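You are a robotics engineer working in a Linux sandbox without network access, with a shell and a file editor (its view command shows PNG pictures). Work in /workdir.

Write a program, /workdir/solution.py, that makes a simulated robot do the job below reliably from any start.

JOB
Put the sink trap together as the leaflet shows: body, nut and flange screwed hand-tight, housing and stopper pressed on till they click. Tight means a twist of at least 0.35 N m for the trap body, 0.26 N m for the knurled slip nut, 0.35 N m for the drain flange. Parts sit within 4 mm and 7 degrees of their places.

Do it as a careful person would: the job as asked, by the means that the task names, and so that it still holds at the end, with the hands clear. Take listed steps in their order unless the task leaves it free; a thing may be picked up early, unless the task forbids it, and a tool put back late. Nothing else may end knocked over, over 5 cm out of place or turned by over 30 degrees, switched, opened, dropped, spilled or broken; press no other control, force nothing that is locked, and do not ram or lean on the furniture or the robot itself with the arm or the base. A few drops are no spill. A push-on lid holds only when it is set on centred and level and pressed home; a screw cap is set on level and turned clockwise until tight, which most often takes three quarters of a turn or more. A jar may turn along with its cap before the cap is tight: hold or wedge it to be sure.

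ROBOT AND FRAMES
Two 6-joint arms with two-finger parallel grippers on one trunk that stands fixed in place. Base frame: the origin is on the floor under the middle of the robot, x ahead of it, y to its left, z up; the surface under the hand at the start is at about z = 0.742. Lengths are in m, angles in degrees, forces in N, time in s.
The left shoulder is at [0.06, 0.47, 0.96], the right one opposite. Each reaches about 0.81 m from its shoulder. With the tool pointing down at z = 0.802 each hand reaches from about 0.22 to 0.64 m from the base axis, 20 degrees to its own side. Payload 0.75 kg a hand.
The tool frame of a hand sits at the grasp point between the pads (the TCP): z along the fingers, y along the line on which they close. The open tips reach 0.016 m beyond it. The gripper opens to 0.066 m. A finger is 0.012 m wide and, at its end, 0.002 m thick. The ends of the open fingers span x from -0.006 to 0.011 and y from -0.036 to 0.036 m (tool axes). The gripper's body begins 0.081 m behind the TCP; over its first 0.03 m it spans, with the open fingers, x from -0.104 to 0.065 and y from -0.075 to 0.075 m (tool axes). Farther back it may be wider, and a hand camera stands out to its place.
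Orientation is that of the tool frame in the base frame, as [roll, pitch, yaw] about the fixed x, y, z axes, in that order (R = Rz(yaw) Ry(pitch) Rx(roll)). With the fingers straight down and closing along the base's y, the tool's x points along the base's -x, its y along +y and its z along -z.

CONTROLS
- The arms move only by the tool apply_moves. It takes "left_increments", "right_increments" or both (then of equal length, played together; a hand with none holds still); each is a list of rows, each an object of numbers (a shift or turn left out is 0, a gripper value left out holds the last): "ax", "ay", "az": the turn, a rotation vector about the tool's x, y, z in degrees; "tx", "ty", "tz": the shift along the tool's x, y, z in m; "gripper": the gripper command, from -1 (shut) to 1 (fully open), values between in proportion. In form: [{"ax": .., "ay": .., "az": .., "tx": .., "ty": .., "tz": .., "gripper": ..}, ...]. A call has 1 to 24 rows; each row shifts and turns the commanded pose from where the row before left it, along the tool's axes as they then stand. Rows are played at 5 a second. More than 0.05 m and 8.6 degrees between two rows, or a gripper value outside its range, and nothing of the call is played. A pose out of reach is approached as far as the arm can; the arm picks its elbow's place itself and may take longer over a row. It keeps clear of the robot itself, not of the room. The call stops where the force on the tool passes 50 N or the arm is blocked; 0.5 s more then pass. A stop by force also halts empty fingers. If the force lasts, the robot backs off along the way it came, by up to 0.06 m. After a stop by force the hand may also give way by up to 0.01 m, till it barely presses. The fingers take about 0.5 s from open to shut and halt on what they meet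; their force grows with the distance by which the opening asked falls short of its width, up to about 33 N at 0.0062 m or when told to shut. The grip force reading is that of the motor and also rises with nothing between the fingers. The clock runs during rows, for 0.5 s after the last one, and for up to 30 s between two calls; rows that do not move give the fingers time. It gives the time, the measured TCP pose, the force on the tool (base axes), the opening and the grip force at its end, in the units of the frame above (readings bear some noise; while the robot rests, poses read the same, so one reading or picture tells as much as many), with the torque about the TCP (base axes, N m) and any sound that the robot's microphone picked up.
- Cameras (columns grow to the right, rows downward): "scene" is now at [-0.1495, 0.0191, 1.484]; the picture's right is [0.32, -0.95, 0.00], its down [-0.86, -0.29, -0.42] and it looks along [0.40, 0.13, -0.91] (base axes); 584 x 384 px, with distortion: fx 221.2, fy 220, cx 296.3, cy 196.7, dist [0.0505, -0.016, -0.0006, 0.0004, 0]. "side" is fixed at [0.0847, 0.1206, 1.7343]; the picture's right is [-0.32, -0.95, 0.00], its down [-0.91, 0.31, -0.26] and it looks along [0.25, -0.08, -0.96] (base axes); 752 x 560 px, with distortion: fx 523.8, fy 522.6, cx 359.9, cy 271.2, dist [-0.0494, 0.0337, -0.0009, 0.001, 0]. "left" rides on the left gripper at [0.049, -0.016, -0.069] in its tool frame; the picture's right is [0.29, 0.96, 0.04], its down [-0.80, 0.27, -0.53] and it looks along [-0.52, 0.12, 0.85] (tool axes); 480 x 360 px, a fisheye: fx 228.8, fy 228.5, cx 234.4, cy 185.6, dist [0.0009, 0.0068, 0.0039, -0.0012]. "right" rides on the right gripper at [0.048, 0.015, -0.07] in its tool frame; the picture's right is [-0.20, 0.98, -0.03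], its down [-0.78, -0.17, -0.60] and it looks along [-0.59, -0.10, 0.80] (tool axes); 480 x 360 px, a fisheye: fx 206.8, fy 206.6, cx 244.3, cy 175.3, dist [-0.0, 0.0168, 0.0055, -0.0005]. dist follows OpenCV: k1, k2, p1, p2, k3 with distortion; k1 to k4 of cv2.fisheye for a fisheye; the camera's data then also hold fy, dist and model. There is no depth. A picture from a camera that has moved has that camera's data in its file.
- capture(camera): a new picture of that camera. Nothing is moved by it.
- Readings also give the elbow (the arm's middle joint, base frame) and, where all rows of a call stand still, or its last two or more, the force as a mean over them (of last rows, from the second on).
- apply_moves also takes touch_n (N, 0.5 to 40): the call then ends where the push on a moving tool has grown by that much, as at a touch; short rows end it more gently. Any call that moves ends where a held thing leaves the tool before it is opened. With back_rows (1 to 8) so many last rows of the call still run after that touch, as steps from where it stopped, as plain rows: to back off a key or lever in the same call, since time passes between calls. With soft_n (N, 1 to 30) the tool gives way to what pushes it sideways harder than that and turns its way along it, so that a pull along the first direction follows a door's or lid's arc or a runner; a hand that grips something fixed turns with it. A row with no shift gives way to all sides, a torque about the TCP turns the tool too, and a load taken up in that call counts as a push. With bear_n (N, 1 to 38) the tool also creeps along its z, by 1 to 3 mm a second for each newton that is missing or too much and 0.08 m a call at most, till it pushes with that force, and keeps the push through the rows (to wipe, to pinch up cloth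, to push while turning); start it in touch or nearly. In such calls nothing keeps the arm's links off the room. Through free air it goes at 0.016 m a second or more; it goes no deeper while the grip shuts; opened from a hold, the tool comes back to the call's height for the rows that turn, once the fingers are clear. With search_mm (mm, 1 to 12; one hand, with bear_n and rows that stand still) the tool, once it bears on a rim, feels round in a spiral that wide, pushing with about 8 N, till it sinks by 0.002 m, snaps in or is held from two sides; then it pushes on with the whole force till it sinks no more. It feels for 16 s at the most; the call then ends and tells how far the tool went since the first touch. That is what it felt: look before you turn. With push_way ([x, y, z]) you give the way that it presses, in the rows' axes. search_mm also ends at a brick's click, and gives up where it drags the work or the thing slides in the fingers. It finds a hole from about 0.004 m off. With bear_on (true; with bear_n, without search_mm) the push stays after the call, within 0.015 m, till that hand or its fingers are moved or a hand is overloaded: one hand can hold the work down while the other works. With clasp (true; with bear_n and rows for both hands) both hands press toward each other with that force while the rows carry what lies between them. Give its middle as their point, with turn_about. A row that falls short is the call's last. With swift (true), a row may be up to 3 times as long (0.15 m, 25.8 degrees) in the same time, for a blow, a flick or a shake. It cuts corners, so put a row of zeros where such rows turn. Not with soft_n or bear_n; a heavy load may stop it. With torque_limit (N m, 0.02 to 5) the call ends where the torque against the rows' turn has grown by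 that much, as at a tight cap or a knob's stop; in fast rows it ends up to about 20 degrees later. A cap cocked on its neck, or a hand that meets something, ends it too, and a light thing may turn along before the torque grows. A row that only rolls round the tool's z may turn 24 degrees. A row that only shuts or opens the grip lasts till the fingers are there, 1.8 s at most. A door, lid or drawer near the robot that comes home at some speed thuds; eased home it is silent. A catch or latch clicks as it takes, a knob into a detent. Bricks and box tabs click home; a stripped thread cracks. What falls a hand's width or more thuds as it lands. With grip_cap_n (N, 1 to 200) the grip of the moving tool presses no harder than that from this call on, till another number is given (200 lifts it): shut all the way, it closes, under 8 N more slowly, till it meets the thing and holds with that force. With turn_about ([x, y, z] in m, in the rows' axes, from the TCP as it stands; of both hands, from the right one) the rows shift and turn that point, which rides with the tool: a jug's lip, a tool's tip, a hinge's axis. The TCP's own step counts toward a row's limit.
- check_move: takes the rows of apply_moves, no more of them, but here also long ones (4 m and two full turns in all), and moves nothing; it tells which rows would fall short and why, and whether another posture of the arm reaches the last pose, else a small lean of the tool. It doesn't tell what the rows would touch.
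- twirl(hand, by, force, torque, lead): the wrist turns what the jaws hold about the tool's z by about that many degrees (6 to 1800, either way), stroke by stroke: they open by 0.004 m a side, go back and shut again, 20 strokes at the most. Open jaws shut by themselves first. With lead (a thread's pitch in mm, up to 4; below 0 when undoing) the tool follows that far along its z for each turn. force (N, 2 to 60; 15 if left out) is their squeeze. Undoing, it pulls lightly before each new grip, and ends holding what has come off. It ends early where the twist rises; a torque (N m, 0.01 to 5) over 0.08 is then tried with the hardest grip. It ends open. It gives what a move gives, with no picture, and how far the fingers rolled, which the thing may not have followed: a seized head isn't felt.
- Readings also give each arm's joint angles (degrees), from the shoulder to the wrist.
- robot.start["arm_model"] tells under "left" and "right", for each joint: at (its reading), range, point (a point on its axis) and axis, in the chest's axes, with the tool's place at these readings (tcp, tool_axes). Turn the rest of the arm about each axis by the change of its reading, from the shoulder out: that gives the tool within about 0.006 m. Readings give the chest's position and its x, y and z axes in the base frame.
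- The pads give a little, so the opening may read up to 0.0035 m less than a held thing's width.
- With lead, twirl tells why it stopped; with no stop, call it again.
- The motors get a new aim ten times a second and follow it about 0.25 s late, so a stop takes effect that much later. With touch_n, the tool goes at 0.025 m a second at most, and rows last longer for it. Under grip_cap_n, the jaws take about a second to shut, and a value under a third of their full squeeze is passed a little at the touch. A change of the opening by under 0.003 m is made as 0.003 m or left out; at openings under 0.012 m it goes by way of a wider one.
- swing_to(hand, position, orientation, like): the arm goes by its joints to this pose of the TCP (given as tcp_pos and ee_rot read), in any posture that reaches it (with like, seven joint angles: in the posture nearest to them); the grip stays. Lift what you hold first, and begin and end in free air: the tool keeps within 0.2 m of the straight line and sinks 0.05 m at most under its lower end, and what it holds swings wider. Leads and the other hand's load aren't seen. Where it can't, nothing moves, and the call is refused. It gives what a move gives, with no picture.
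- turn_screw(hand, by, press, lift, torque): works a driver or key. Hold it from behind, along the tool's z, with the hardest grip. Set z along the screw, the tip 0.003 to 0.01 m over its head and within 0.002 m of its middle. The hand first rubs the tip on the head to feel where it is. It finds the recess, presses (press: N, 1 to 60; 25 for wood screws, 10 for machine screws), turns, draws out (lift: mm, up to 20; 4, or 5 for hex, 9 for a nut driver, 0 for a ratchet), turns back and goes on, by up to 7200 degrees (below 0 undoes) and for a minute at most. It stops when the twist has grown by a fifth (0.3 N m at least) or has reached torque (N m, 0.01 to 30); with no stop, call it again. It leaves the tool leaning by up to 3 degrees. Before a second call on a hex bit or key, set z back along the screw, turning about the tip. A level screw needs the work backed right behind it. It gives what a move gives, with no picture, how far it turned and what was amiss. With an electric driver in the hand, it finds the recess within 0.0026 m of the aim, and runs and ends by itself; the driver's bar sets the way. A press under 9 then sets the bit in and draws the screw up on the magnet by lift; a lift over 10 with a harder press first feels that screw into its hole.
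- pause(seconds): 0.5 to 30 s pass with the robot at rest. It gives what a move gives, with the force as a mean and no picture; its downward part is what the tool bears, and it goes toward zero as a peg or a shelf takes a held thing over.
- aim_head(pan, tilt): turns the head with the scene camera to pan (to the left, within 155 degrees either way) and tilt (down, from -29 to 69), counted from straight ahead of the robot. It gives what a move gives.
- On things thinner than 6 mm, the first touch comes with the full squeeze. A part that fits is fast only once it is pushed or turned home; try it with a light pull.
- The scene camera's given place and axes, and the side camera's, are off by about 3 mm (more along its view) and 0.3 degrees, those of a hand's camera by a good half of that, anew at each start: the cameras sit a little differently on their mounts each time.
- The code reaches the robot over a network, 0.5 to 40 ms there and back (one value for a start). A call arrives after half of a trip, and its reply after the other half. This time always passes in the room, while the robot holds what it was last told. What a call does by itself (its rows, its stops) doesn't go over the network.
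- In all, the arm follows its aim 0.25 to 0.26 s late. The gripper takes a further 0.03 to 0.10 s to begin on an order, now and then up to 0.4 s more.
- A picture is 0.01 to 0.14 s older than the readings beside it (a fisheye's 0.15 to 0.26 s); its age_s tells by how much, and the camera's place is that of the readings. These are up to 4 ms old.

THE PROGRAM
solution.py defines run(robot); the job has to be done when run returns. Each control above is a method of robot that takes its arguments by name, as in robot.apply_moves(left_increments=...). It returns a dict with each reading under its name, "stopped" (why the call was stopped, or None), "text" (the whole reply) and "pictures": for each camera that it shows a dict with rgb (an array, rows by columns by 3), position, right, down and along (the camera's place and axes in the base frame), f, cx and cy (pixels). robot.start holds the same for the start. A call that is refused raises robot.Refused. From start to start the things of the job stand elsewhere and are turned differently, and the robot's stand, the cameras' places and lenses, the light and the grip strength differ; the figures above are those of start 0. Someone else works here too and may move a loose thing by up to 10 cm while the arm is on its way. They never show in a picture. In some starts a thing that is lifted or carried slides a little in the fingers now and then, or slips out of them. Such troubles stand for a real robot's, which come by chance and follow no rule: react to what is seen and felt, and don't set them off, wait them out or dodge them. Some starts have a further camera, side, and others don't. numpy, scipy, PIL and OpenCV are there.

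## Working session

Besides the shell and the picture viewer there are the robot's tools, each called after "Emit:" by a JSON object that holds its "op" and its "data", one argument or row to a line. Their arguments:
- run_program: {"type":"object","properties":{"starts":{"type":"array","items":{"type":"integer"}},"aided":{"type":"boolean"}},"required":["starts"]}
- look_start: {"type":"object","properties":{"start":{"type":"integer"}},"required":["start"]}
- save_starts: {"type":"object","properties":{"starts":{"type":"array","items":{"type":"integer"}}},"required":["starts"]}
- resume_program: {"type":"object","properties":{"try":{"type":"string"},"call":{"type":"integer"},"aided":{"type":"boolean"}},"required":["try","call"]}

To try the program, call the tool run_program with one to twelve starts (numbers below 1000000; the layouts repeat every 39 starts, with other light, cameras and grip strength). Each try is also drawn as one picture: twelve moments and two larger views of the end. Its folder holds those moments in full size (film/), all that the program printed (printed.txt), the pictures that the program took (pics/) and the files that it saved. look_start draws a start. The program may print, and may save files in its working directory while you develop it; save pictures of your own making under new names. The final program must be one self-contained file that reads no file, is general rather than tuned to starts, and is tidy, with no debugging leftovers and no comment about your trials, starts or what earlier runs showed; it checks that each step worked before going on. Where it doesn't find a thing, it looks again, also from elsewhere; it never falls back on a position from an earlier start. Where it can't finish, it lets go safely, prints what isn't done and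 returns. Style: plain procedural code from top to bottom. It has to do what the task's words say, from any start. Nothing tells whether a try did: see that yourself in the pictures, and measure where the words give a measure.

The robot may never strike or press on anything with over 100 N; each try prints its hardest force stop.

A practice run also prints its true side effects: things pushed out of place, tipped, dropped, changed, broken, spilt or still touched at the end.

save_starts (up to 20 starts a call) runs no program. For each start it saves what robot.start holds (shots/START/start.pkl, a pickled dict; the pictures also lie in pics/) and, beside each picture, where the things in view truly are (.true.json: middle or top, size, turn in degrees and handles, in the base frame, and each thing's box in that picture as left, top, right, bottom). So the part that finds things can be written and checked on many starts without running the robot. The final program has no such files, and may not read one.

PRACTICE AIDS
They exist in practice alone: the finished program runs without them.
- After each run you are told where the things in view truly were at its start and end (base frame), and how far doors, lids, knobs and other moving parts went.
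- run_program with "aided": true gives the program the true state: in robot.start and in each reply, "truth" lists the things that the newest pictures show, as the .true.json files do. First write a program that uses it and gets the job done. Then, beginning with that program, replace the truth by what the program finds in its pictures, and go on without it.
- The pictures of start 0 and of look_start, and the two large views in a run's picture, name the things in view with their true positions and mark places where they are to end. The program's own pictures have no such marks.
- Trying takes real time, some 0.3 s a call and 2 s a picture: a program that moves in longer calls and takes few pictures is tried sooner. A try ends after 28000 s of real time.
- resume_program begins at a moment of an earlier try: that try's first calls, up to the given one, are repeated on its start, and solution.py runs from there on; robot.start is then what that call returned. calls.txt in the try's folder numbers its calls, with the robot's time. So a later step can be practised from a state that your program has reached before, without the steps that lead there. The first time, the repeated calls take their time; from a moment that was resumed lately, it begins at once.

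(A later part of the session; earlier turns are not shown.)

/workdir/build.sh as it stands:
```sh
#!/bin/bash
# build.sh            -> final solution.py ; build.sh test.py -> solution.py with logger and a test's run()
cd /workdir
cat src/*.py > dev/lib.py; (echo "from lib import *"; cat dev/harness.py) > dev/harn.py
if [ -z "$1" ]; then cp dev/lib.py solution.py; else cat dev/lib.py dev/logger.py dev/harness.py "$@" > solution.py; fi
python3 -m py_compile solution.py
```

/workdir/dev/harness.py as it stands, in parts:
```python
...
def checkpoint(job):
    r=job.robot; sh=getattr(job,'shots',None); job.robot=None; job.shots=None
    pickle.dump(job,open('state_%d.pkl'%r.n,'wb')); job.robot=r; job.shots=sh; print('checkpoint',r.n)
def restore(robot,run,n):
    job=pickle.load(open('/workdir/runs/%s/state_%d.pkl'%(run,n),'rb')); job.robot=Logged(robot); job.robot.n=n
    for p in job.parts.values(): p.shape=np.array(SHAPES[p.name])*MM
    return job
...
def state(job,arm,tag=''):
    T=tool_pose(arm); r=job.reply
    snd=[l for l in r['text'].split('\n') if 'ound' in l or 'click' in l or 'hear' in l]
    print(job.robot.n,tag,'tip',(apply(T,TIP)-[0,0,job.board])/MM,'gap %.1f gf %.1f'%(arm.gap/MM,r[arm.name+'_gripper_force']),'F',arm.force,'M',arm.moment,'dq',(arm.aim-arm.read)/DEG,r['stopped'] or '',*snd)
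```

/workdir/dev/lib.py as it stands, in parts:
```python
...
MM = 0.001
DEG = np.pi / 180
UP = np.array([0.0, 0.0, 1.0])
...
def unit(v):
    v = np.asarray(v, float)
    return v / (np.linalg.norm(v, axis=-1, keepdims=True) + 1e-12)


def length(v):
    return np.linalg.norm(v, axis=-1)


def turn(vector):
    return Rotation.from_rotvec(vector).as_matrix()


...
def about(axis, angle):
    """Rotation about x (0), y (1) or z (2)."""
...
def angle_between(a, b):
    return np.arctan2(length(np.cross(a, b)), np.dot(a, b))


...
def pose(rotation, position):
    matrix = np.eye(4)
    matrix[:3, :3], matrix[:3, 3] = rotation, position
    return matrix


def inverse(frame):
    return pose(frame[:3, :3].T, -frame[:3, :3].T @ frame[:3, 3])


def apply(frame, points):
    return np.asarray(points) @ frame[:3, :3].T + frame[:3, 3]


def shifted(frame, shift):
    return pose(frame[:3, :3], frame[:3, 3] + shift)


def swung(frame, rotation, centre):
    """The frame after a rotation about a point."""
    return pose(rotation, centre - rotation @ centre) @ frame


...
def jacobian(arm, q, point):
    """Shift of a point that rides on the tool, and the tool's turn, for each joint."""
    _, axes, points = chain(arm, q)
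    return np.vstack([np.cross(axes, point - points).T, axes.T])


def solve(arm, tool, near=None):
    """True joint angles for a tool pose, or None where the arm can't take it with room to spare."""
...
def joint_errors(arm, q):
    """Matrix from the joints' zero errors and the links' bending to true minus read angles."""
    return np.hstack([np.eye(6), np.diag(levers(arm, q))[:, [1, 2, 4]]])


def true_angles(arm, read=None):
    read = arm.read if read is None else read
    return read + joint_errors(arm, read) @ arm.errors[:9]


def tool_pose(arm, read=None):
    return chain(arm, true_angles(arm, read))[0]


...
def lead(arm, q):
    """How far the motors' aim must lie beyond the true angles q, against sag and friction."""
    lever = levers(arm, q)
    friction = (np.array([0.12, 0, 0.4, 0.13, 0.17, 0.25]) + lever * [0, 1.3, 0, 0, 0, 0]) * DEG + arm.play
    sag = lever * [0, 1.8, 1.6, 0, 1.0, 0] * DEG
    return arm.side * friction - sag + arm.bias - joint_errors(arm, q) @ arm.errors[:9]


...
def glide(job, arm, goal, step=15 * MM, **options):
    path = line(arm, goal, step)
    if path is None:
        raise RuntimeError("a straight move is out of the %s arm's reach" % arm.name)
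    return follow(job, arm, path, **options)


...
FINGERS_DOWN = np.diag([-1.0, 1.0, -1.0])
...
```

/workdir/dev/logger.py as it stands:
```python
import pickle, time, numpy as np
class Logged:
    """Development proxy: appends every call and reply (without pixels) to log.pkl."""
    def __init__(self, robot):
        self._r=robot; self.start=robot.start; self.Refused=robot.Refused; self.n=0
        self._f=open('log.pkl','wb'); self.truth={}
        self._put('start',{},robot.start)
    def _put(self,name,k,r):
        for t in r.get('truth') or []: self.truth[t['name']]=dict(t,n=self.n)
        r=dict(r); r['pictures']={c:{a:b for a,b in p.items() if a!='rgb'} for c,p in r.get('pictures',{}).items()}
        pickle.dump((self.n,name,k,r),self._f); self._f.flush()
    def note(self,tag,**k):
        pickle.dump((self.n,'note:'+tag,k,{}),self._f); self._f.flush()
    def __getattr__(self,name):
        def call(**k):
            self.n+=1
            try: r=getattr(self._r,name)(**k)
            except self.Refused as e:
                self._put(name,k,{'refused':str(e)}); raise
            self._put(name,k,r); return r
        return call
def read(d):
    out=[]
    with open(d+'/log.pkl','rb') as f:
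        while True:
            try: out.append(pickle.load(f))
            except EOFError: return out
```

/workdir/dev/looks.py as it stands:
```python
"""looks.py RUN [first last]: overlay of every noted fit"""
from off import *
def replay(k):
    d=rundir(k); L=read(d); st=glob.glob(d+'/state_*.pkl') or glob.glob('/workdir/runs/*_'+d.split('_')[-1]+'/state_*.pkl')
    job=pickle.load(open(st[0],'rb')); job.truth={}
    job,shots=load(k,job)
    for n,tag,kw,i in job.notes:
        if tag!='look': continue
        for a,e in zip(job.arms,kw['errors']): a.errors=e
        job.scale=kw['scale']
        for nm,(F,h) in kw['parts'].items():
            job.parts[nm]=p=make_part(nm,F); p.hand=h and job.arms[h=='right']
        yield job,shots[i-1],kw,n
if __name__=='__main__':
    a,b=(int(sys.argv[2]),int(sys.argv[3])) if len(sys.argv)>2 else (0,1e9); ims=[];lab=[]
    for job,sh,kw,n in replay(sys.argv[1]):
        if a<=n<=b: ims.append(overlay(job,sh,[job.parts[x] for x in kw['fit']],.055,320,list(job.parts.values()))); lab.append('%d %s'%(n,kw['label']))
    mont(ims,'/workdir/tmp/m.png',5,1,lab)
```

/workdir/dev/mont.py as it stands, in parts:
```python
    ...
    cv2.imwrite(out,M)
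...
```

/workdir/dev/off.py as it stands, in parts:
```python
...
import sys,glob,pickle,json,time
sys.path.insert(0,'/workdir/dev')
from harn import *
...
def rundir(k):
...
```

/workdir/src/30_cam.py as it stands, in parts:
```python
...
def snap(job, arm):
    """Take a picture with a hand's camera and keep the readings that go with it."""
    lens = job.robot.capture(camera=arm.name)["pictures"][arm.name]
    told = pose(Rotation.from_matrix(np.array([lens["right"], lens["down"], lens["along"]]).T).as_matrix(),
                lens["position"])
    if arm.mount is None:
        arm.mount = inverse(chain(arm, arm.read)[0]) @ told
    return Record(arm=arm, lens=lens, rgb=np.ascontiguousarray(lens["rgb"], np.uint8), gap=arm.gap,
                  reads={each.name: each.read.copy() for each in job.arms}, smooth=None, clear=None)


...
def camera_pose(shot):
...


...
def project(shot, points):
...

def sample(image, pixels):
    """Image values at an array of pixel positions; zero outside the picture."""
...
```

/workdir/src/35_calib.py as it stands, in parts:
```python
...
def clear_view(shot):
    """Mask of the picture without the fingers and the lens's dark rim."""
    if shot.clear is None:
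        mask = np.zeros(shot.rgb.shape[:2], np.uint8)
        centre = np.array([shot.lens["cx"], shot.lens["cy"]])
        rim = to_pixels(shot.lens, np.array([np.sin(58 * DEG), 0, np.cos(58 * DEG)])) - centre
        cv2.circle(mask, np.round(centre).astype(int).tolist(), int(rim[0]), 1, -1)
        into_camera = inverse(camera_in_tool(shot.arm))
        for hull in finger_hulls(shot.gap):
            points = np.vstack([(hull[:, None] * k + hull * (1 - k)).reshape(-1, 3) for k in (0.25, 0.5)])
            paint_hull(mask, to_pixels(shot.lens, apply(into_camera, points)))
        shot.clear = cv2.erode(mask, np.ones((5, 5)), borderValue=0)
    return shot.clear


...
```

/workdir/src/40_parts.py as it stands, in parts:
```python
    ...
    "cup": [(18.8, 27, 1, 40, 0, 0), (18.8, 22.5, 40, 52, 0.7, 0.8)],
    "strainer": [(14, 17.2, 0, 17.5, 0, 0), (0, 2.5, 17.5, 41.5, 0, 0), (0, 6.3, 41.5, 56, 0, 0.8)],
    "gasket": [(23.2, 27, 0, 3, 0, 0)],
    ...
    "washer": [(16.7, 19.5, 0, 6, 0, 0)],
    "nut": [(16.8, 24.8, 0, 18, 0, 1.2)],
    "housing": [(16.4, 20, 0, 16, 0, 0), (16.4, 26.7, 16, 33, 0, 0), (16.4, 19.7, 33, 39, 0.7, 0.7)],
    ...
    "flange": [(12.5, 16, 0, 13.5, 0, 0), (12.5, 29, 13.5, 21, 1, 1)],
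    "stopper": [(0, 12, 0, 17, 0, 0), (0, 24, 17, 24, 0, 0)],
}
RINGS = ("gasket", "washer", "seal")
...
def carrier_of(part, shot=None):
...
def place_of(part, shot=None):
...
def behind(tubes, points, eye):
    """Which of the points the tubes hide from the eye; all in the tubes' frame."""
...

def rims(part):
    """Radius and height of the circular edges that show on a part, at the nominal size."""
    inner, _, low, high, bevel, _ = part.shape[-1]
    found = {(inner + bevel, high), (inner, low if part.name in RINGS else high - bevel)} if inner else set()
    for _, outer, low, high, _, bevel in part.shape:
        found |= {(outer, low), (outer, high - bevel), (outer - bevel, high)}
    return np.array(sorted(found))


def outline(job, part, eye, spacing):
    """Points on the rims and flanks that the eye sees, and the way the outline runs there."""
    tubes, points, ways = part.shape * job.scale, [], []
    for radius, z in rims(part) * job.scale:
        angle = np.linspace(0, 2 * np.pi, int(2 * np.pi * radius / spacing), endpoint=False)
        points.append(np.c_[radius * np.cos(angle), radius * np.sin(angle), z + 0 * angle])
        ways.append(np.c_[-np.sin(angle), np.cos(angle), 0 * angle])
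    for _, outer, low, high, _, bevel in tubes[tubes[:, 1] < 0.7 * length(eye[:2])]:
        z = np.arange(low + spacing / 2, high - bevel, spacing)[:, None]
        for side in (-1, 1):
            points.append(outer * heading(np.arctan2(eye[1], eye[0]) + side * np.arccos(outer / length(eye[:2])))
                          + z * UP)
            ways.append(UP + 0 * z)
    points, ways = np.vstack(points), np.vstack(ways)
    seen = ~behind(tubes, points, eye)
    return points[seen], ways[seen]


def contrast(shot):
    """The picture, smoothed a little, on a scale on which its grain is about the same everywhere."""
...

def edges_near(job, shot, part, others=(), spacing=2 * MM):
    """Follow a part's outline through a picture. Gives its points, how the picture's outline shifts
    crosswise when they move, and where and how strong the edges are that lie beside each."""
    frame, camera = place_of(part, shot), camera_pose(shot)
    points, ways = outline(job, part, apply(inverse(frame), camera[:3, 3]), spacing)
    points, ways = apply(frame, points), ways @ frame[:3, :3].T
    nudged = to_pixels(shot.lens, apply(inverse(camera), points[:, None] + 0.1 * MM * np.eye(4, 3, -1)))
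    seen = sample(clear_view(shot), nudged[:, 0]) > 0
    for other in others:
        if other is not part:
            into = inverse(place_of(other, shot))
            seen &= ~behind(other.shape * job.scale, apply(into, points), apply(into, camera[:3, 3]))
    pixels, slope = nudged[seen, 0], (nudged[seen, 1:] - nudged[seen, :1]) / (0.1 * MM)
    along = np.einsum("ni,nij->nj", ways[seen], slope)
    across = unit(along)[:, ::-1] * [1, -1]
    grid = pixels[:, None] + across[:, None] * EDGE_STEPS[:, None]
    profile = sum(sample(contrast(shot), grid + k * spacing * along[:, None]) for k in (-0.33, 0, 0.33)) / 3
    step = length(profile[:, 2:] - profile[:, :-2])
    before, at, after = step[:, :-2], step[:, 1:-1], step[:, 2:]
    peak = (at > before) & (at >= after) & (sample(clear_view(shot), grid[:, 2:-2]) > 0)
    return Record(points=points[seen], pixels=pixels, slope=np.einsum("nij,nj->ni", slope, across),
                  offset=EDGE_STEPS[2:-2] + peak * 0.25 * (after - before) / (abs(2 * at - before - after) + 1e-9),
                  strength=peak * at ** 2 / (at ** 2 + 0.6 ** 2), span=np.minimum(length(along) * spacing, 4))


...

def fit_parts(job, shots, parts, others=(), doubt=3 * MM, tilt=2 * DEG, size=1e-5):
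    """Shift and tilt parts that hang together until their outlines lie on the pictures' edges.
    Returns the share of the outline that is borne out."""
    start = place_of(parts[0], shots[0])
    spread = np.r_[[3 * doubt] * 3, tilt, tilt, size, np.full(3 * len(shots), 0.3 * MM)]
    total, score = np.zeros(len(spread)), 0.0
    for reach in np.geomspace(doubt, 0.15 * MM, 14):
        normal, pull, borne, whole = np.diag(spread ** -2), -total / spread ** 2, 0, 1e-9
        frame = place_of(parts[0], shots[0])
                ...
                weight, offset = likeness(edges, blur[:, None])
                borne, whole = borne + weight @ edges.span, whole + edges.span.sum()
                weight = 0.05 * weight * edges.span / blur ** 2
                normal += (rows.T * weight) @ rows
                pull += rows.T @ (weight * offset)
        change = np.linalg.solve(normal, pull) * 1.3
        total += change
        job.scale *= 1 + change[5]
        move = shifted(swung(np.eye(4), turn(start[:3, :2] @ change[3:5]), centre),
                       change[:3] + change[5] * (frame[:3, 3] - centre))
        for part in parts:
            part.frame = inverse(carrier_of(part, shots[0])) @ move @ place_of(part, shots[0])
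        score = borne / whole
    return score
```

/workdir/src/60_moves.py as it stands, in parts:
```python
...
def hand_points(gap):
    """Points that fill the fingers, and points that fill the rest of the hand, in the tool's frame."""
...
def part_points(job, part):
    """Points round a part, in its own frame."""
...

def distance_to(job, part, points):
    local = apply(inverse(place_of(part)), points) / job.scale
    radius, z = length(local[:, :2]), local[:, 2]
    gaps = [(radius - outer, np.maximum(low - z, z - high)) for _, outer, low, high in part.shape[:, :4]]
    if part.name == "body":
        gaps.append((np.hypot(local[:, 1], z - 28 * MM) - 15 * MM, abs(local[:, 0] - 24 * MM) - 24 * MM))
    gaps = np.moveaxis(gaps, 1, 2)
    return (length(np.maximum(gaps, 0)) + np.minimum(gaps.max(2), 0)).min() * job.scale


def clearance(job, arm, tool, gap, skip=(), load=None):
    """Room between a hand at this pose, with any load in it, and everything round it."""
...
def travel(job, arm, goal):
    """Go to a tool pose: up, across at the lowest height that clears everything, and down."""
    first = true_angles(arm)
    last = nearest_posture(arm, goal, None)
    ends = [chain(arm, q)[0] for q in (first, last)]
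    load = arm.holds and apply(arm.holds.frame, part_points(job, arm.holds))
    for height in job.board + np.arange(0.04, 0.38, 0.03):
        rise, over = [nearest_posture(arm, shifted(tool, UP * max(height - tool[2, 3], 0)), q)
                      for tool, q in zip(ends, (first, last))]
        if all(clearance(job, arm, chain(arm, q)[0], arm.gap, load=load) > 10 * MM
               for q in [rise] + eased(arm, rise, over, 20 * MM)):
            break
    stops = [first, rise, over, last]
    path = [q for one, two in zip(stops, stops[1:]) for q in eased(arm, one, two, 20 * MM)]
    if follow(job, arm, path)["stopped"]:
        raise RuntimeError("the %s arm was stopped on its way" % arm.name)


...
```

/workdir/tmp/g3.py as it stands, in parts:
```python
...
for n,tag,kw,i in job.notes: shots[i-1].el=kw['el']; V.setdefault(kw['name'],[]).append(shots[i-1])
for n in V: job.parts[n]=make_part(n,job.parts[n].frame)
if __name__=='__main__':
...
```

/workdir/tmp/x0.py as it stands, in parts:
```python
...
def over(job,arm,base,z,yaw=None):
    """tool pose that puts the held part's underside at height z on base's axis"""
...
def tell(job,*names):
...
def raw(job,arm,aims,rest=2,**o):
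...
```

```bash
cd /workdir && sed -i 's/^for n in V: job.parts/for n in SHAPES: job.parts/' tmp/g3.py && python3 tmp/g6.py | tail -n +7
```

```text
cup
   r  18.8 z  51.3 | close n  664 hit 0.48 d [ 0.01 -0.05] | far n 3892 hit 0.66 d [ 0.00 -0.04] 
   r  19.5 z  52.0 | close n  827 hit 0.39 d [-0.05  0.07] | far n 4046 hit 0.47 d [-0.34 -0.25] 
   r  21.7 z  52.0 | close n  992 hit 0.44 d [-0.00  0.00] | far n 4467 hit 0.44 d [ 0.12 -0.15] 
   r  22.5 z  40.0 | close n  499 hit 0.37 d [ 0.05 -0.07] | far n 2245 hit 0.54 d [-0.26 -0.32] 
   r  22.5 z  51.2 | close n  828 hit 0.41 d [ 0.06 -0.10] | far n 4497 hit 0.48 d [-0.11 -0.08] 
   r  27.0 z   1.0 | close n  539 hit 0.29 d [-0.16  0.00] | far n 2598 hit 0.17 d [-0.42 -0.14] 
   r  27.0 z  40.0 | close n  847 hit 0.35 d [ 0.10  0.00] | far n 4091 hit 0.61 d [ 0.04 -0.02] 
strainer
   r   2.5 z  17.5 | far n  282 hit 0.31 d [ 0.23 -0.03] 
   r   2.5 z  41.5 
   r   5.5 z  56.0 | far n 1209 hit 0.40 d [ 0.70 -0.95] 
   r   6.3 z  41.5 | far n  732 hit 0.46 d [ 0.09 -0.16] 
   r   6.3 z  55.2 | far n 1360 hit 0.65 d [ 0.08 -0.38] 
   r  17.2 z   0.0 | far n 1595 hit 0.36 d [-0.33  0.43] 
   r  17.2 z  17.5 | far n 3281 hit 0.69 d [ 0.19  0.05] 
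gasket
   r  23.2 z   0.0 | far n 2866 hit 0.58 d [-0.16  0.98] 
   r  23.2 z   3.0 | far n 4917 hit 0.47 d [-0.28 -0.59] 
   r  27.0 z   0.0 | far n 2777 hit 0.71 d [-0.02  0.53] 
   r  27.0 z   3.0 | far n 5673 hit 0.66 d [ 0.24 -0.38] 
body
   r  16.5 z  55.3 | close n  573 hit 0.42 d [-0.01 -0.24] | far n 3445 hit 0.71 d [ 0.01 -0.01] 
   r  17.2 z  56.0 | close n  684 hit 0.39 d [ 0.14  0.09] | far n 3585 hit 0.49 d [-0.35 -0.30] 
   r  19.2 z  56.0 | close n  875 hit 0.34 d [-0.09  0.03] | far n 3938 hit 0.34 d [ 0.10 -0.28] 
   r  20.0 z  44.0 | close n  457 hit 0.49 d [-0.10 -0.08] | far n 1960 hit 0.37 d [-0.42 -0.23] 
   r  20.0 z  55.2 | close n  708 hit 0.44 d [-0.13 -0.03] | far n 3925 hit 0.40 d [-0.16 -0.00] 
   r  23.3 z  44.0 | close n  712 hit 0.21 d [ 0.19  0.04] | far n 3236 hit 0.43 d [ 0.47  0.16] 
   r  27.0 z   0.0 | close n  433 hit 0.13 d [ 0.09  0.48] | far n 2472 hit 0.24 d [-0.21 -0.82] 
   r  27.0 z  40.3 | close n  870 hit 0.30 d [ 0.20  0.19] | far n 4125 hit 0.42 d [-0.15 -0.12] 
pipe
   r  13.0 z  74.4 | far n 2544 hit 0.66 d [ 0.15  0.30] 
   r  13.6 z  75.0 | far n 2843 hit 0.62 d [-0.28 -0.12] 
   r  15.4 z  75.0 | far n 3190 hit 0.34 d [-0.05 -0.39] 
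   r  16.0 z   0.0 | far n 1552 hit 0.29 d [-0.14 -0.26] 
   r  16.0 z  74.4 | far n 3045 hit 0.37 d [-0.17 -0.29] 
washer
   r  16.7 z   0.0 | far n 1841 hit 0.58 d [-0.05  0.57] 
   r  16.7 z   6.0 | far n 3551 hit 0.61 d [-0.22 -0.26] 
   r  19.5 z   0.0 | far n 2073 hit 0.64 d [-0.06  0.28] 
   r  19.5 z   6.0 | far n 4098 hit 0.53 d [ 0.09 -0.25] 
nut
   r  16.8 z  18.0 | far n 3107 hit 0.55 d [-0.66 -0.05] 
   r  23.6 z  18.0 | far n 4324 hit 0.42 d [ 0.41 -0.15] 
   r  24.8 z   0.0 | far n 2052 hit 0.40 d [-0.19 -0.31] 
   r  24.8 z  16.8 | far n 4442 hit 0.46 d [-0.23  0.22] 
housing
   r  16.4 z  38.3 | close n  616 hit 0.39 d [-0.15 -0.15] | far n 2905 hit 0.71 d [ 0.05  0.15] 
   r  17.1 z  39.0 | close n  904 hit 0.36 d [ 0.03  0.14] | far n 3021 hit 0.51 d [-0.40 -0.32] 
   r  19.0 z  39.0 | close n 1000 hit 0.35 d [ 0.02 -0.08] | far n 3318 hit 0.27 d [-0.04 -0.80] 
   r  19.7 z  33.0 | close n  446 hit 0.52 d [ 0.06  0.07] | far n 1713 hit 0.66 d [ 0.07  0.38] 
   r  19.7 z  38.3 | close n  744 hit 0.34 d [ 0.12 -0.06] | far n 3353 hit 0.37 d [-0.12 -0.44] 
   r  20.0 z   0.0 | close n  296 hit 0.27 d [-0.07 -0.11] | far n  867 hit 0.55 d [-0.20  0.56] 
   r  20.0 z  16.0 
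   r  26.7 z  16.0 | close n  534 hit 0.19 d [-0.01  0.48] | far n 2122 hit 0.41 d [-0.40  0.14] 
   r  26.7 z  33.0 | close n 1086 hit 0.48 d [ 0.05 -0.05] | far n 4297 hit 0.65 d [ 0.16 -0.22] 
seal
   r  20.5 z   0.0 | far n 2554 hit 0.46 d [ 0.28  0.45] 
   r  20.5 z   7.0 | far n 4524 hit 0.69 d [ 0.00 -0.58] 
   r  27.0 z   0.0 | far n 2548 hit 0.70 d [-0.19  0.21] 
   r  27.0 z   7.0 | far n 5840 hit 0.74 d [ 0.08 -0.16] 
flange
   r  12.5 z  20.0 | close n  517 hit 0.38 d [ 0.19 -0.33] | far n 2604 hit 0.60 d [ 0.28 -0.23] 
   r  13.5 z  21.0 | close n  712 hit 0.36 d [ 0.26  0.02] | far n 2804 hit 0.54 d [-0.20 -0.24] 
   r  16.0 z   0.0 | close n  185 hit 0.18 d [-0.16  0.38] | far n   62 hit 0.44 d [-0.29 -0.01] 
   r  16.0 z  13.5 
   r  28.0 z  21.0 | close n 1480 hit 0.46 d [ 0.07 -0.06] | far n 5373 hit 0.47 d [ 0.22  0.07] 
   r  29.0 z  13.5 | close n  563 hit 0.52 d [ 0.03  0.09] | far n 2466 hit 0.28 d [-0.57 -0.00] 
   r  29.0 z  20.0 | close n 1069 hit 0.44 d [ 0.08 -0.05] | far n 5508 hit 0.46 d [-0.25 -0.01] 
stopper
   r  12.0 z   0.0 | far n  309 hit 0.35 d [-0.43  0.35] 
   r  12.0 z  17.0 
   r  24.0 z  17.0 | far n 2054 hit 0.36 d [-0.61 -0.41] 
   r  24.0 z  24.0 | far n 4197 hit 0.52 d [-0.19 -0.05] 
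```

```bash
cd /workdir && python3 - <<'E'
s=open('src/40_parts.py').read()
s=s.replace('"nut": [(16.8, 24.8, 0, 18, 0, 1.2)]','"nut": [(16.4, 24.8, 0, 18, 0, 1.1)]').replace("(0, 12, 0, 17, 0, 0), (0, 24, 17, 24, 0, 0)","(0, 11.8, 0, 17, 0, 0), (0, 23.8, 17, 24, 0, 0)").replace("(0, 6.3, 41.5, 56, 0, 0.8)","(0, 6.4, 41.5, 55.3, 0, 0)")
a=s.index('def rims('); b=s.index('def outline(')
s=s[:a]+'''def rims(part):
    """Radius and height of the circular edges that show on a part, at the nominal size."""
    if part.name in RINGS:
        return np.array([(r, z) for r in part.shape[0, :2] for z in (0.5 * MM, part.shape[0, 3] - 0.4 * MM)])
    found = set()
    for inner, _, _, high, bevel, _ in part.shape[part.shape[:, 0] > 0][-1:]:
        found |= {(inner + bevel, high), (inner, high - bevel)}
    for _, outer, low, high, _, bevel in part.shape:
        found |= {(outer, low), (outer, high - bevel), (outer - bevel, high)}
    return np.array(sorted(found))


'''+s[b:]
a=s.index('def edges_near('); b=s.index('    across = unit(along)')
s=s[:a]+'''def in_sight(job, shot, part, others, spacing):
    """The part's outline in the base frame, without what the fingers and other parts hide."""
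    frame, eye = place_of(part, shot), camera_pose(shot)[:3, 3]
    points, ways = outline(job, part, apply(inverse(frame), eye), spacing)
    points = apply(frame, points)
    seen = sample(clear_view(shot), project(shot, points)) > 0
    for other in others:
        into = inverse(place_of(other, shot))
        apart = angle_between(-apply(into, eye), into[:3, :3] @ (frame[:3, 3] - eye))
        if other is not part and apart * length(apply(into, eye)) < 0.11:
            seen &= ~behind(other.shape * job.scale, apply(into, points), apply(into, eye))
    return points[seen], ways[seen] @ frame[:3, :3].T


def edges_near(job, shot, part, others=(), spacing=2 * MM):
    """Follow a part's outline through a picture. Gives its points, how the picture's outline shifts
    crosswise when they move, and where and how strong the edges are that lie beside each."""
    points, ways = in_sight(job, shot, part, others, spacing)
    nudged = project(shot, points[:, None] + 0.1 * MM * np.eye(4, 3, -1))
    pixels, slope = nudged[:, 0], (nudged[:, 1:] - nudged[:, :1]) / (0.1 * MM)
    along = np.einsum("ni,nij->nj", ways, slope)
'''+s[b:]
s=s.replace("Record(points=points[seen], pixels","Record(points=points, pixels")
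open('src/40_parts.py','w').write(s)
E
cat > src/70_look.py <<'E'


def top_of(job, part):
    return apply(place_of(part), part.shape[-1, 3] * job.scale * UP)


def outward(arm, point):
    return np.arctan2(*(point - arm.shoulder)[1::-1])


def viewpoints(job, arm, parts):
    """Two tool poses, well apart, from which the hand's camera sees much of the parts' outlines."""
    now, target, options = true_angles(arm), top_of(job, parts[0]), []
    tool, load = tool_pose(arm), load_points(job, arm)
    shot = Record(arm=arm, lens=arm.lens, gap=arm.gap, clear=None, reads={a.name: a.read for a in job.arms})
    for lean in (0, 15, 30):
        yaw = outward(arm, target)
        rotation = about(2, yaw) @ about(1, -lean * DEG) @ FINGERS_DOWN
        lowest = (np.vstack([hand_points(arm.gap)[0], load]) @ rotation[2]).min()
        for back in (-50, -25, 0, 25, 50):
            for aside in (-60, -30, 30, 60):
                place = target + about(2, yaw) @ [-back * MM, aside * MM, 16 * MM - lowest]
                q = solve(arm, pose(rotation, place))
                if q is None or clearance(job, arm, pose(rotation, place), arm.gap, load=load) < 10 * MM:
                    continue
                shot.reads[arm.name] = q - joint_errors(arm, q) @ arm.errors[:9]
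                eye = camera_pose(shot)[:3, 3]
                seen = sum(len(in_sight(job, shot, part, job.parts.values(), 6 * MM)[0]) for part in parts)
                options.append((seen / length(eye - target), unit(eye - target), pose(rotation, place)))
    pairs = [(one, two) for k, one in enumerate(options) for two in options[:k]]
    if not pairs:
        raise RuntimeError("the %s hand can't get a view of the %s" % (arm.name, parts[0].name))
    best = max(pairs, key=lambda p: p[0][0] * p[1][0] * min(length(p[0][1] - p[1][1]), 0.6))
    return sorted((option[2] for option in best), key=lambda view: length(view[:3, 3] - tool[:3, 3]))


def two_views(job, arm, parts):
    shots = []
    for view in viewpoints(job, arm, parts):
        travel(job, arm, view)
        shots.append(snap(job, arm))
    return shots
E
python3 - <<'E'
s=open('/workdir/src/60_moves.py').read()
s=s.replace('''def distance_to(''','''def load_points(job, arm):
    return apply(arm.holds.frame, part_points(job, arm.holds)) if arm.holds else np.zeros((0, 3))


def distance_to(''').replace("load = arm.holds and apply(arm.holds.frame, part_points(job, arm.holds))","load = load_points(job, arm)")
open('/workdir/src/60_moves.py','w').write(s)
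s=open('/workdir/src/30_cam.py').read()
s=s.replace("    if arm.mount is None:\n","    arm.lens = lens\n    if arm.mount is None:\n")
open('/workdir/src/30_cam.py','w').write(s)
s=open('/workdir/src/35_calib.py').read()
s=s.replace("np.zeros(shot.rgb.shape[:2], np.uint8)",'np.zeros(shot.lens["rgb"].shape[:2], np.uint8)')
open('/workdir/src/35_calib.py','w').write(s)
s=open('/workdir/tmp/x0.py').read()
s+='''
def look2(job,arm,parts,tag,doubt=3*MM,tilt=.1*DEG,shots=None):
    if not hasattr(arm,'lens'): snap(job,arm)
    shots=shots or two_views(job,arm,parts); b=place_of(parts[0]).copy()
    sc=fit_parts(job,shots,parts,list(job.parts.values()),doubt=doubt,tilt=tilt); a=place_of(parts[0])
    print(job.robot.n,tag,parts[0].name,'score %.2f'%sc,'moved',(a[:3,3]-b[:3,3])/MM,'tilt',a[:2,2]/DEG,'z %.1f'%((a[2,3]-job.board)/MM/job.scale))
    job.robot.note('look',errors=[x.errors for x in job.arms],scale=job.scale,fit=[p.name for p in parts],parts={p.name:(p.frame,p.hand and p.hand.name) for p in job.parts.values()},label=tag)
    return shots
def lower(job,arm,seen,z0,z1,yaw=None,step=2,dx=0,dy=0):
    base=job.parts['cup'].frame; p=arm.holds; seen=[job.parts[n] for n in seen]
    sh=look2(job,arm,seen,'target',doubt=5*MM); look2(job,arm,[p],'held',doubt=1*MM,tilt=1*DEG,shots=sh)
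    base=pose(np.eye(3),np.r_[seen[0].frame[:2,3],job.parts['cup'].frame[2,3]]); aim=shifted(base,np.array([dx,dy,0])*MM)
    travel(job,arm,over(job,arm,aim,z0*MM*job.scale+14*MM,yaw))
    for z in np.r_[z0+np.array([11,8,6,4,2]),np.arange(z0,z1-.1,-step)]:
        glide(job,arm,over(job,arm,aim,z*MM*job.scale,yaw),1.5*MM,free=z>z0+1)
        if z<z0+3: state(job,arm,'z %.0f at %s'%(z,apply(inverse(base),place_of(p)[:3,3])/MM/job.scale))
    return base
def twist(job,arm,base,deg,step,f):
    """turn about the base's axis while pressing"""
    T=tool_pose(arm); side=arm.side.copy(); q=true_angles(arm)
    for k in range(1,int(abs(deg/step))+1):
        q=solve(arm,swung(T,about(2,-step*k*DEG),base[:3,3]),q); J=jacobian(arm,q,base[:3,3]); arm.side=np.array([0,1,0,0,0,np.sign(step)])
        raw(job,arm,[q+lead(arm,q)-J[2]*f/K],1); state(job,arm,'roll %.0f'%(arm.read[5]/DEG))
        if abs(arm.moment[2])>.6: return True
'''
open('/workdir/tmp/x0.py','w').write(s)
E
cat > tmp/e10.py <<'E'
def run(robot):
    job=restore(robot,'014_start2',179); L,R=job.arms
    for n in('cup','strainer','gasket'): job.parts[n].frame[:2,3]=np.array([.424,-.020])+job.off[:2]
    base=lower(job,R,['cup'],52,44,yaw=200); snap(job,R); tell(job,'cup','body','gasket'); checkpoint(job)
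    for k in range(5): twist(job,R,base,60,15,5); snap(job,R); tell(job,'cup','body')
    checkpoint(job)
E
./build.sh tmp/x0.py tmp/e10.py
```

```text
(no output)
```

Emit:
{"op": "resume_program", "data": {
  "try": "014_start2",
  "call": 179,
  "aided": true
}}

```text
start 2: the program ran to its end; ended at 248 s after 43 calls; force stops 0; side effects: trap body is still touched; picture: runs/016_start2/film.png
truly, at the start (base frame, m): trap cup middle [0.419, -0.024, 0.779], turned -100.0 degrees; hair strainer middle [0.484, -0.032, 0.781], turned 93.0 degrees; black gasket middle [0.4, 0.291, 0.76], turned -69.0 degrees; inlet pipe middle [0.552, 0.211, 0.791], turned -22.0 degrees; blue slip washer middle [0.393, 0.201, 0.762], turned 109.0 degrees; red basin seal middle [0.385, 0.122, 0.762], turned -94.0 degrees; trap body middle [0.345, -0.085, 0.781], turned -104.0 degrees; knurled slip nut middle [0.561, 0.022, 0.761], turned 38.0 degrees; brass drain housing middle [0.553, -0.133, 0.772], turned 160.0 degrees; drain flange middle [0.487, -0.179, 0.762], turned -21.0 degrees; pop-up stopper middle [0.271, -0.243, 0.76], turned -157.0 degrees; plumbing board middle [0.442, -0.003, 0.752], turned -94.0 degrees; sink trap leaflet middle [0.754, -0.028, 0.878], turned -91.0 degrees
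truly, at the end (base frame, m): trap cup middle [0.417, -0.023, 0.779], turned -105.0 degrees; hair strainer middle [0.414, -0.02, 0.791], turned 89.0 degrees; black gasket middle [0.417, -0.023, 0.802], turned -49.0 degrees; inlet pipe middle [0.552, 0.211, 0.791], turned -22.0 degrees; blue slip washer middle [0.393, 0.201, 0.762], turned 109.0 degrees; red basin seal middle [0.385, 0.122, 0.762], turned -94.0 degrees; trap body middle [0.391, -0.006, 0.836], turned 97.0 degrees; knurled slip nut middle [0.561, 0.023, 0.761], turned 38.0 degrees; brass drain housing middle [0.553, -0.133, 0.772], turned 160.0 degrees; drain flange middle [0.487, -0.179, 0.762], turned -21.0 degrees; pop-up stopper middle [0.271, -0.243, 0.76], turned -157.0 degrees; plumbing board middle [0.442, -0.003, 0.752], turned -94.0 degrees; sink trap leaflet middle [0.754, -0.028, 0.878], turned -91.0 degrees
 0.44] 
205 roll -48 tip [433.05 -45.34 102.42] gap 40.2 gf 30.7 F [  6.30   3.70  13.20] M [-0.16  0.33  0.05] dq [ 0.88  0.14 -0.13  0.47  0.19  0.47] 
206 roll -34 tip [427.88 -44.76 102.24] gap 40.2 gf 30.8 F [  5.40   3.40  12.10] M [-0.06  0.20  0.06] dq [ 0.83  0.08 -0.04  0.36 -0.00  0.99] 
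  true cup [417.00 -24.00 751.57] yaw -103.0 tilt 0 @ 207
  true body [  6.99 -17.71  52.03] yaw -81.0 tilt 1 @ 207
208 roll -18 tip [424.31 -45.42 102.65] gap 40.0 gf 30.7 F [  4.40   4.00  12.00] M [ 0.04  0.31  0.01] dq [ 0.20  0.03  0.16 -0.02  0.03  0.10] 
209 roll -3 tip [420.20 -44.77 102.39] gap 40.0 gf 30.7 F [  4.90   3.70  11.70] M [ 0.09  0.25 -0.02] dq [ 0.37 -0.02  0.23 -0.03  0.15  0.14] 
210 roll 12 tip [416.43 -43.55 102.25] gap 40.0 gf 30.7 F [  3.10   2.40  12.40] M [ 0.12  0.08  0.08] dq [ 0.53 -0.12  0.39  0.08 -0.03  0.78] 
211 roll 27 tip [412.01 -41.44 102.20] gap 40.0 gf 30.6 F [  3.00   1.70  12.90] M [-0.03  0.18  0.07] dq [ 0.63  0.05  0.05  0.15 -0.10  0.75] 
  true cup [417.00 -24.00 751.57] yaw -104.0 tilt 0 @ 212
  true body [ -8.18 -15.66  52.03] yaw -142.0 tilt 0 @ 212
213 roll 42 tip [409.16 -38.87 102.28] gap 40.0 gf 30.4 F [-3.20 -4.20  9.00] M [ 0.16 -0.09  0.07] dq [ 0.23  0.01  0.14 -0.08 -0.20  0.80] 
214 roll 57 tip [407.39 -34.46 102.31] gap 39.9 gf 30.1 F [-0.30 -1.60 11.40] M [ 0.17 -0.13  0.09] dq [ 0.31  0.07  0.03  0.10  0.10  0.90] 
215 roll 72 tip [404.64 -30.48 102.22] gap 39.8 gf 29.8 F [-3.60 -6.40  7.50] M [ 0.20 -0.13  0.07] dq [ 0.42  0.25 -0.33 -0.10  0.01  0.55] 
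216 roll 88 tip [403.00 -25.07 102.25] gap 39.8 gf 29.6 F [-4.50 -7.40  8.70] M [ 0.15 -0.11  0.05] dq [ 0.32  0.42 -0.66 -0.01  0.04  0.42] 
  true cup [417.00 -23.00 751.57] yaw -104.0 tilt 0 @ 217
  true body [-16.87  -1.99  52.03] yaw 157.0 tilt 0 @ 217
218 roll 103 tip [400.92 -19.53 102.02] gap 39.6 gf 29.8 F [-3.90 -4.10  7.00] M [ 0.00 -0.10  0.05] dq [-0.13  0.52 -0.89 -0.08  0.36  0.52] 
219 roll 118 tip [399.22 -13.31 102.45] gap 39.6 gf 29.5 F [-3.60 -3.90  7.70] M [-0.10 -0.01  0.05] dq [-0.43  0.81 -1.38 -0.14  0.45  0.58] 
220 roll 133 tip [402.78  -8.84 102.19] gap 39.6 gf 29.5 F [-6.00 -5.90  7.70] M [-0.03 -0.06  0.01] dq [-0.36  0.93 -1.66 -0.12  0.75  0.60] 
221 roll 148 tip [405.92  -4.47 102.33] gap 39.6 gf 29.4 F [-4.10 -4.30  7.10] M [-0.12 -0.03  0.00] dq [-0.40  0.98 -1.74 -0.26  0.77  0.70] 
  true cup [417.00 -23.00 751.57] yaw -105.0 tilt 0 @ 222
  true body [-14.52  17.36  52.03] yaw 97.0 tilt 0 @ 222
checkpoint 222
```

```bash
cd /workdir && head -22 runs/016_start2/printed.txt | cut -c1-190
```

```text
184 target cup score 0.32 moved [-4.40 -1.95 -0.76] tilt [-0.02  0.03] z -2.2
184 held body score 0.43 moved [-1.63 -0.38 -0.09] tilt [-17.79 -22.23] z 78.5
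191 z 54 at [-0.28  0.11 55.17] tip [424.68 -22.37 104.70] gap 40.3 gf 30.9 F [ 1.20  2.40  2.50] M [-0.03  0.08  0.01] dq [ 0.01 -0.40 -0.81 -0.25  0.19 -0.13] 
192 z 52 at [-0.06  0.17 54.98] tip [424.89 -22.27 104.50] gap 40.3 gf 31.1 F [-5.00 -6.10  1.80] M [ 0.23 -0.04 -0.01] dq [ 0.03 -0.39 -0.33 -0.26 -0.30  0.05] 
193 z 50 at [  1.02   0.34  53.65] tip [425.68 -22.18 103.10] gap 40.3 gf 30.9 F [ 0.70  1.60  9.60] M [-0.30  0.10  0.03] dq [ 0.01 -0.10 -0.74 -0.02  0.16  0.34] 
194 z 48 at [  1.02   0.44  53.65] tip [425.70 -22.08 103.11] gap 40.3 gf 30.3 F [-1.40 -2.10  7.90] M [-0.32  0.15  0.04] dq [-0.03 -0.06 -0.41  0.27 -0.21  0.19] 
195 z 46 at [  2.54   1.11  53.22] tip [427.08 -21.64 102.66] gap 40.2 gf 31.3 F [  1.80   2.40  11.20] M [-0.32  0.15  0.01] dq [ 0.01  0.10 -0.41  0.28  0.03  0.04] 
196 z 44 at [  2.85   1.29  53.13] tip [427.40 -21.51 102.56] gap 40.2 gf 31.0 F [ 0.90 -0.20 10.80] M [-0.39  0.13 -0.01] dq [ 0.12  0.13 -0.09  0.24 -0.28 -0.17] 
  true cup [417.00 -24.00 751.57] yaw -102.0 tilt 0 @ 197
  true body [  3.85   2.73  52.03] yaw 41.0 tilt 2 @ 197
  true gasket [  0.00   0.95  46.30] yaw -45.0 tilt 5 @ 197
checkpoint 197
198 roll -139 tip [429.96 -23.38 102.33] gap 40.2 gf 31.1 F [ 1.70  1.10  8.50] M [-0.06  0.10  0.07] dq [ 0.27  0.00  0.08 -0.06 -0.01  0.89] 
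199 roll -124 tip [432.00 -25.94 102.49] gap 40.2 gf 31.0 F [  4.30   4.00  10.90] M [-0.34  0.13  0.13] dq [ 0.41  0.13 -0.15  0.25  0.21  0.89] 
200 roll -109 tip [435.81 -31.03 102.54] gap 40.2 gf 30.8 F [ 1.00 -2.90  8.90] M [-0.24  0.15  0.07] dq [ 0.89  0.24 -0.36  0.49  0.27  0.87] 
201 roll -93 tip [435.90 -33.75 102.30] gap 40.2 gf 30.8 F [-1.10 -5.40  8.60] M [-0.17  0.16  0.10] dq [ 1.02  0.25 -0.42  0.60  0.06  0.74] 
  true cup [417.00 -24.00 751.57] yaw -103.0 tilt 0 @ 202
  true body [12.63 -7.69 51.08] yaw -20.0 tilt 2 @ 202
203 roll -79 tip [436.05 -37.85 102.17] gap 40.2 gf 30.6 F [-1.60 -1.90  7.70] M [ 0.11  0.01  0.11] dq [ 0.35 -0.08  0.25 -0.03 -0.05  0.88] 
204 roll -63 tip [435.78 -44.49 102.51] gap 40.2 gf 31.0 F [  4.90   2.70  12.70] M [-0.22  0.36  0.07] dq [ 0.78  0.40 -0.61  0.40  0.36  0.44] 
205 roll -48 tip [433.05 -45.34 102.42] gap 40.2 gf 30.7 F [  6.30   3.70  13.20] M [-0.16  0.33  0.05] dq [ 0.88  0.14 -0.13  0.47  0.19  0.47] 
206 roll -34 tip [427.88 -44.76 102.24] gap 40.2 gf 30.8 F [  5.40   3.40  12.10] M [-0.06  0.20  0.06] dq [ 0.83  0.08 -0.04  0.36 -0.00  0.99] 
```

```bash
cd /workdir && python3 - <<'E'
s=open('dev/looks.py').read()
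s=s.replace("        yield job,shots[i-1],kw,n","        for k in range(kw.get('count',2 if kw['label'] in('target','held') else 1),0,-1): yield job,shots[i-k],kw,n")
open('dev/looks.py','w').write(s)
E
sed -i 's/for p in job.parts.values()},label=tag)\n    return shots/X/' tmp/x0.py; python3 - <<'E'
s=open('/workdir/tmp/x0.py').read()
s=s.replace("label=tag)\n    return shots","label=tag,count=len(shots))\n    return shots")
open('/workdir/tmp/x0.py','w').write(s)
import sys; sys.path.insert(0,'/workdir/dev')
from off import *
for n,name,kw,r in read(rundir(16))[:10]:
    for t in r.get('truth') or []:
        if t['name'] in('trap cup','black gasket'): print(n,t['name'],t['centre'],t['tilt'])
E
python3 dev/looks.py 16
```

```text
0 trap cup [0.416, -0.024, 0.779] 0
0 black gasket [0.416, -0.024, 0.804] 8
180 trap cup [0.416, -0.024, 0.779] 0
180 black gasket [0.416, -0.024, 0.804] 8
181 trap cup [0.416, -0.024, 0.779] 0
181 black gasket [0.416, -0.024, 0.804] 8
182 trap cup [0.416, -0.024, 0.779] 0
182 black gasket [0.416, -0.024, 0.804] 8
183 trap cup [0.416, -0.024, 0.779] 0
183 black gasket [0.416, -0.024, 0.804] 8
184 trap cup [0.416, -0.024, 0.779] 0
184 black gasket [0.416, -0.024, 0.804] 8
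185 trap cup [0.416, -0.024, 0.779] 0
185 black gasket [0.416, -0.024, 0.804] 8
186 trap cup [0.416, -0.024, 0.779] 0
186 black gasket [0.416, -0.024, 0.804] 8
```

View /workdir/tmp/m.png

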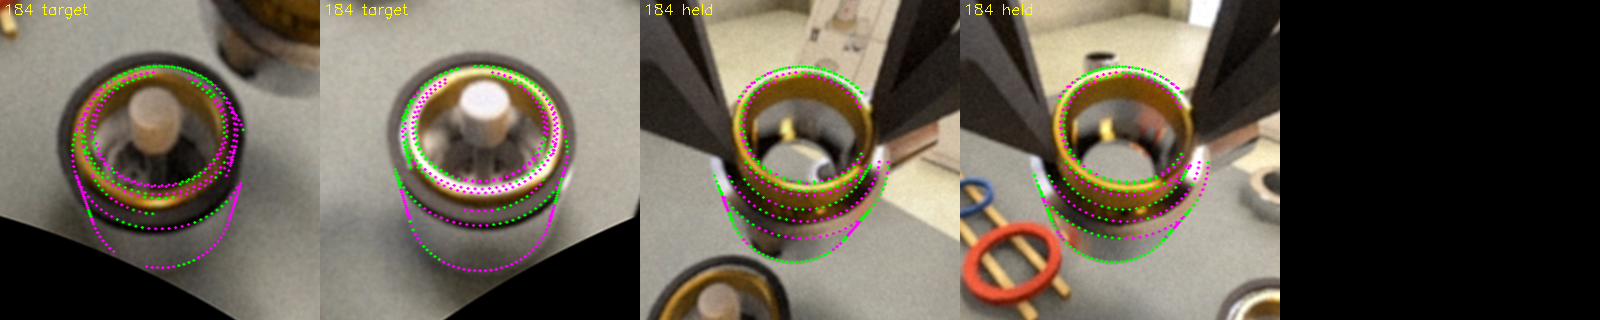

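```bash
cd /workdir && python3 - <<'E'
s=open('src/40_parts.py').read()
s=s.replace('''def in_sight(''','''def edge_map(shot, blur):
    """Which way the picture's edges run, as the cosine and sine of twice the angle; strong ones count no more."""
    if blur not in shot.maps:
        x, y = (cv2.Scharr(contrast(shot), cv2.CV_32F, k, 1 - k, scale=1 / 32) for k in (1, 0))
        power = (x * x + y * y).sum(2)
        level = 0.5 * power + cv2.GaussianBlur(power, (0, 0), 1.5) + 0.1
        field = np.dstack([(y * y - x * x).sum(2), -2 * (x * y).sum(2)]) * (clear_view(shot) / level)[..., None]
        shot.maps[blur] = cv2.GaussianBlur(field, (0, 0), blur)
    return shot.maps[blur]


def in_sight(''')
s=s.replace('''def fit_parts(''','''def try_shifts(job, shots, parts, others, shifts, blur=0.7, spacing=4 * MM):
    """How well the parts' outlines would lie on the pictures' edges after each of the shifts."""
    total, count = np.zeros(len(shifts)), 1
    for shot in shots:
        for part in parts:
            points, ways = in_sight(job, shot, part, others, spacing)
            along = unit(project(shot, points + 0.1 * MM * ways) - project(shot, points))
            wanted = np.c_[along[:, 0] ** 2 - along[:, 1] ** 2, 2 * along.prod(1)]
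            carried = (place_of(part, shot) @ inverse(place_of(part, shots[0])))[:3, :3]
            found = sample(edge_map(shot, blur), project(shot, points + (shifts @ carried.T)[:, None]))
            total, count = total + np.einsum("nki,ki->n", found, wanted), count + len(points)
    return total / count


def lattice(reach, step):
    """Shifts in even steps, up to a reach along x, y and z."""
    axes = [np.arange(-int(r / step), int(r / step) + 1) * step for r in reach]
    return np.stack(np.meshgrid(*axes, indexing="ij"), -1).reshape(-1, 3)


def move_parts(parts, move, shot=None):
    for part in parts:
        part.frame = inverse(carrier_of(part, shot)) @ move @ place_of(part, shot)


def rough_fit(job, shots, parts, others, wide, high):
    shifts = lattice((wide, wide, high), 1.2 * MM)
    move_parts(parts, pose(np.eye(3), shifts[try_shifts(job, shots, parts, others, shifts).argmax()]), shots[0])


def fit_parts(''')
a=s.index("        move = shifted(swung("); b=s.index("        score = borne")
s=s[:a]+'''        move_parts(parts, shifted(swung(np.eye(4), turn(start[:3, :2] @ change[3:5]), centre),
                                  change[:3] + change[5] * (frame[:3, 3] - centre)), shots[0])
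'''+s[b:]
open('src/40_parts.py','w').write(s)
s=open('src/30_cam.py').read()
s=s.replace("smooth=None, clear=None","smooth=None, clear=None, maps={}")
open('src/30_cam.py','w').write(s)
s=open('tmp/x0.py').read()
s=s.replace("    sc=fit_parts(job,shots,parts,list(job.parts.values()),doubt=doubt,tilt=tilt)","    if doubt>2*MM: rough_fit(job,shots,parts,list(job.parts.values()),3*doubt,doubt); doubt=1*MM\n    sc=fit_parts(job,shots,parts,list(job.parts.values()),doubt=doubt,tilt=tilt)")
open('tmp/x0.py','w').write(s)
E
cat > tmp/e10.py <<'E'
def run(robot):
    job=restore(robot,'014_start2',179); L,R=job.arms
    for n in('cup','strainer','gasket'): job.parts[n].frame[:2,3]=np.array([.416,-.024])+job.off[:2]
    base=lower(job,R,['cup'],52,46,yaw=200); snap(job,R); tell(job,'cup','body','gasket'); checkpoint(job)
    for k in range(5): twist(job,R,base,60,20,3); snap(job,R); tell(job,'cup','body')
    checkpoint(job)
E
./build.sh tmp/x0.py tmp/e10.py
```

```text
(no output)
```

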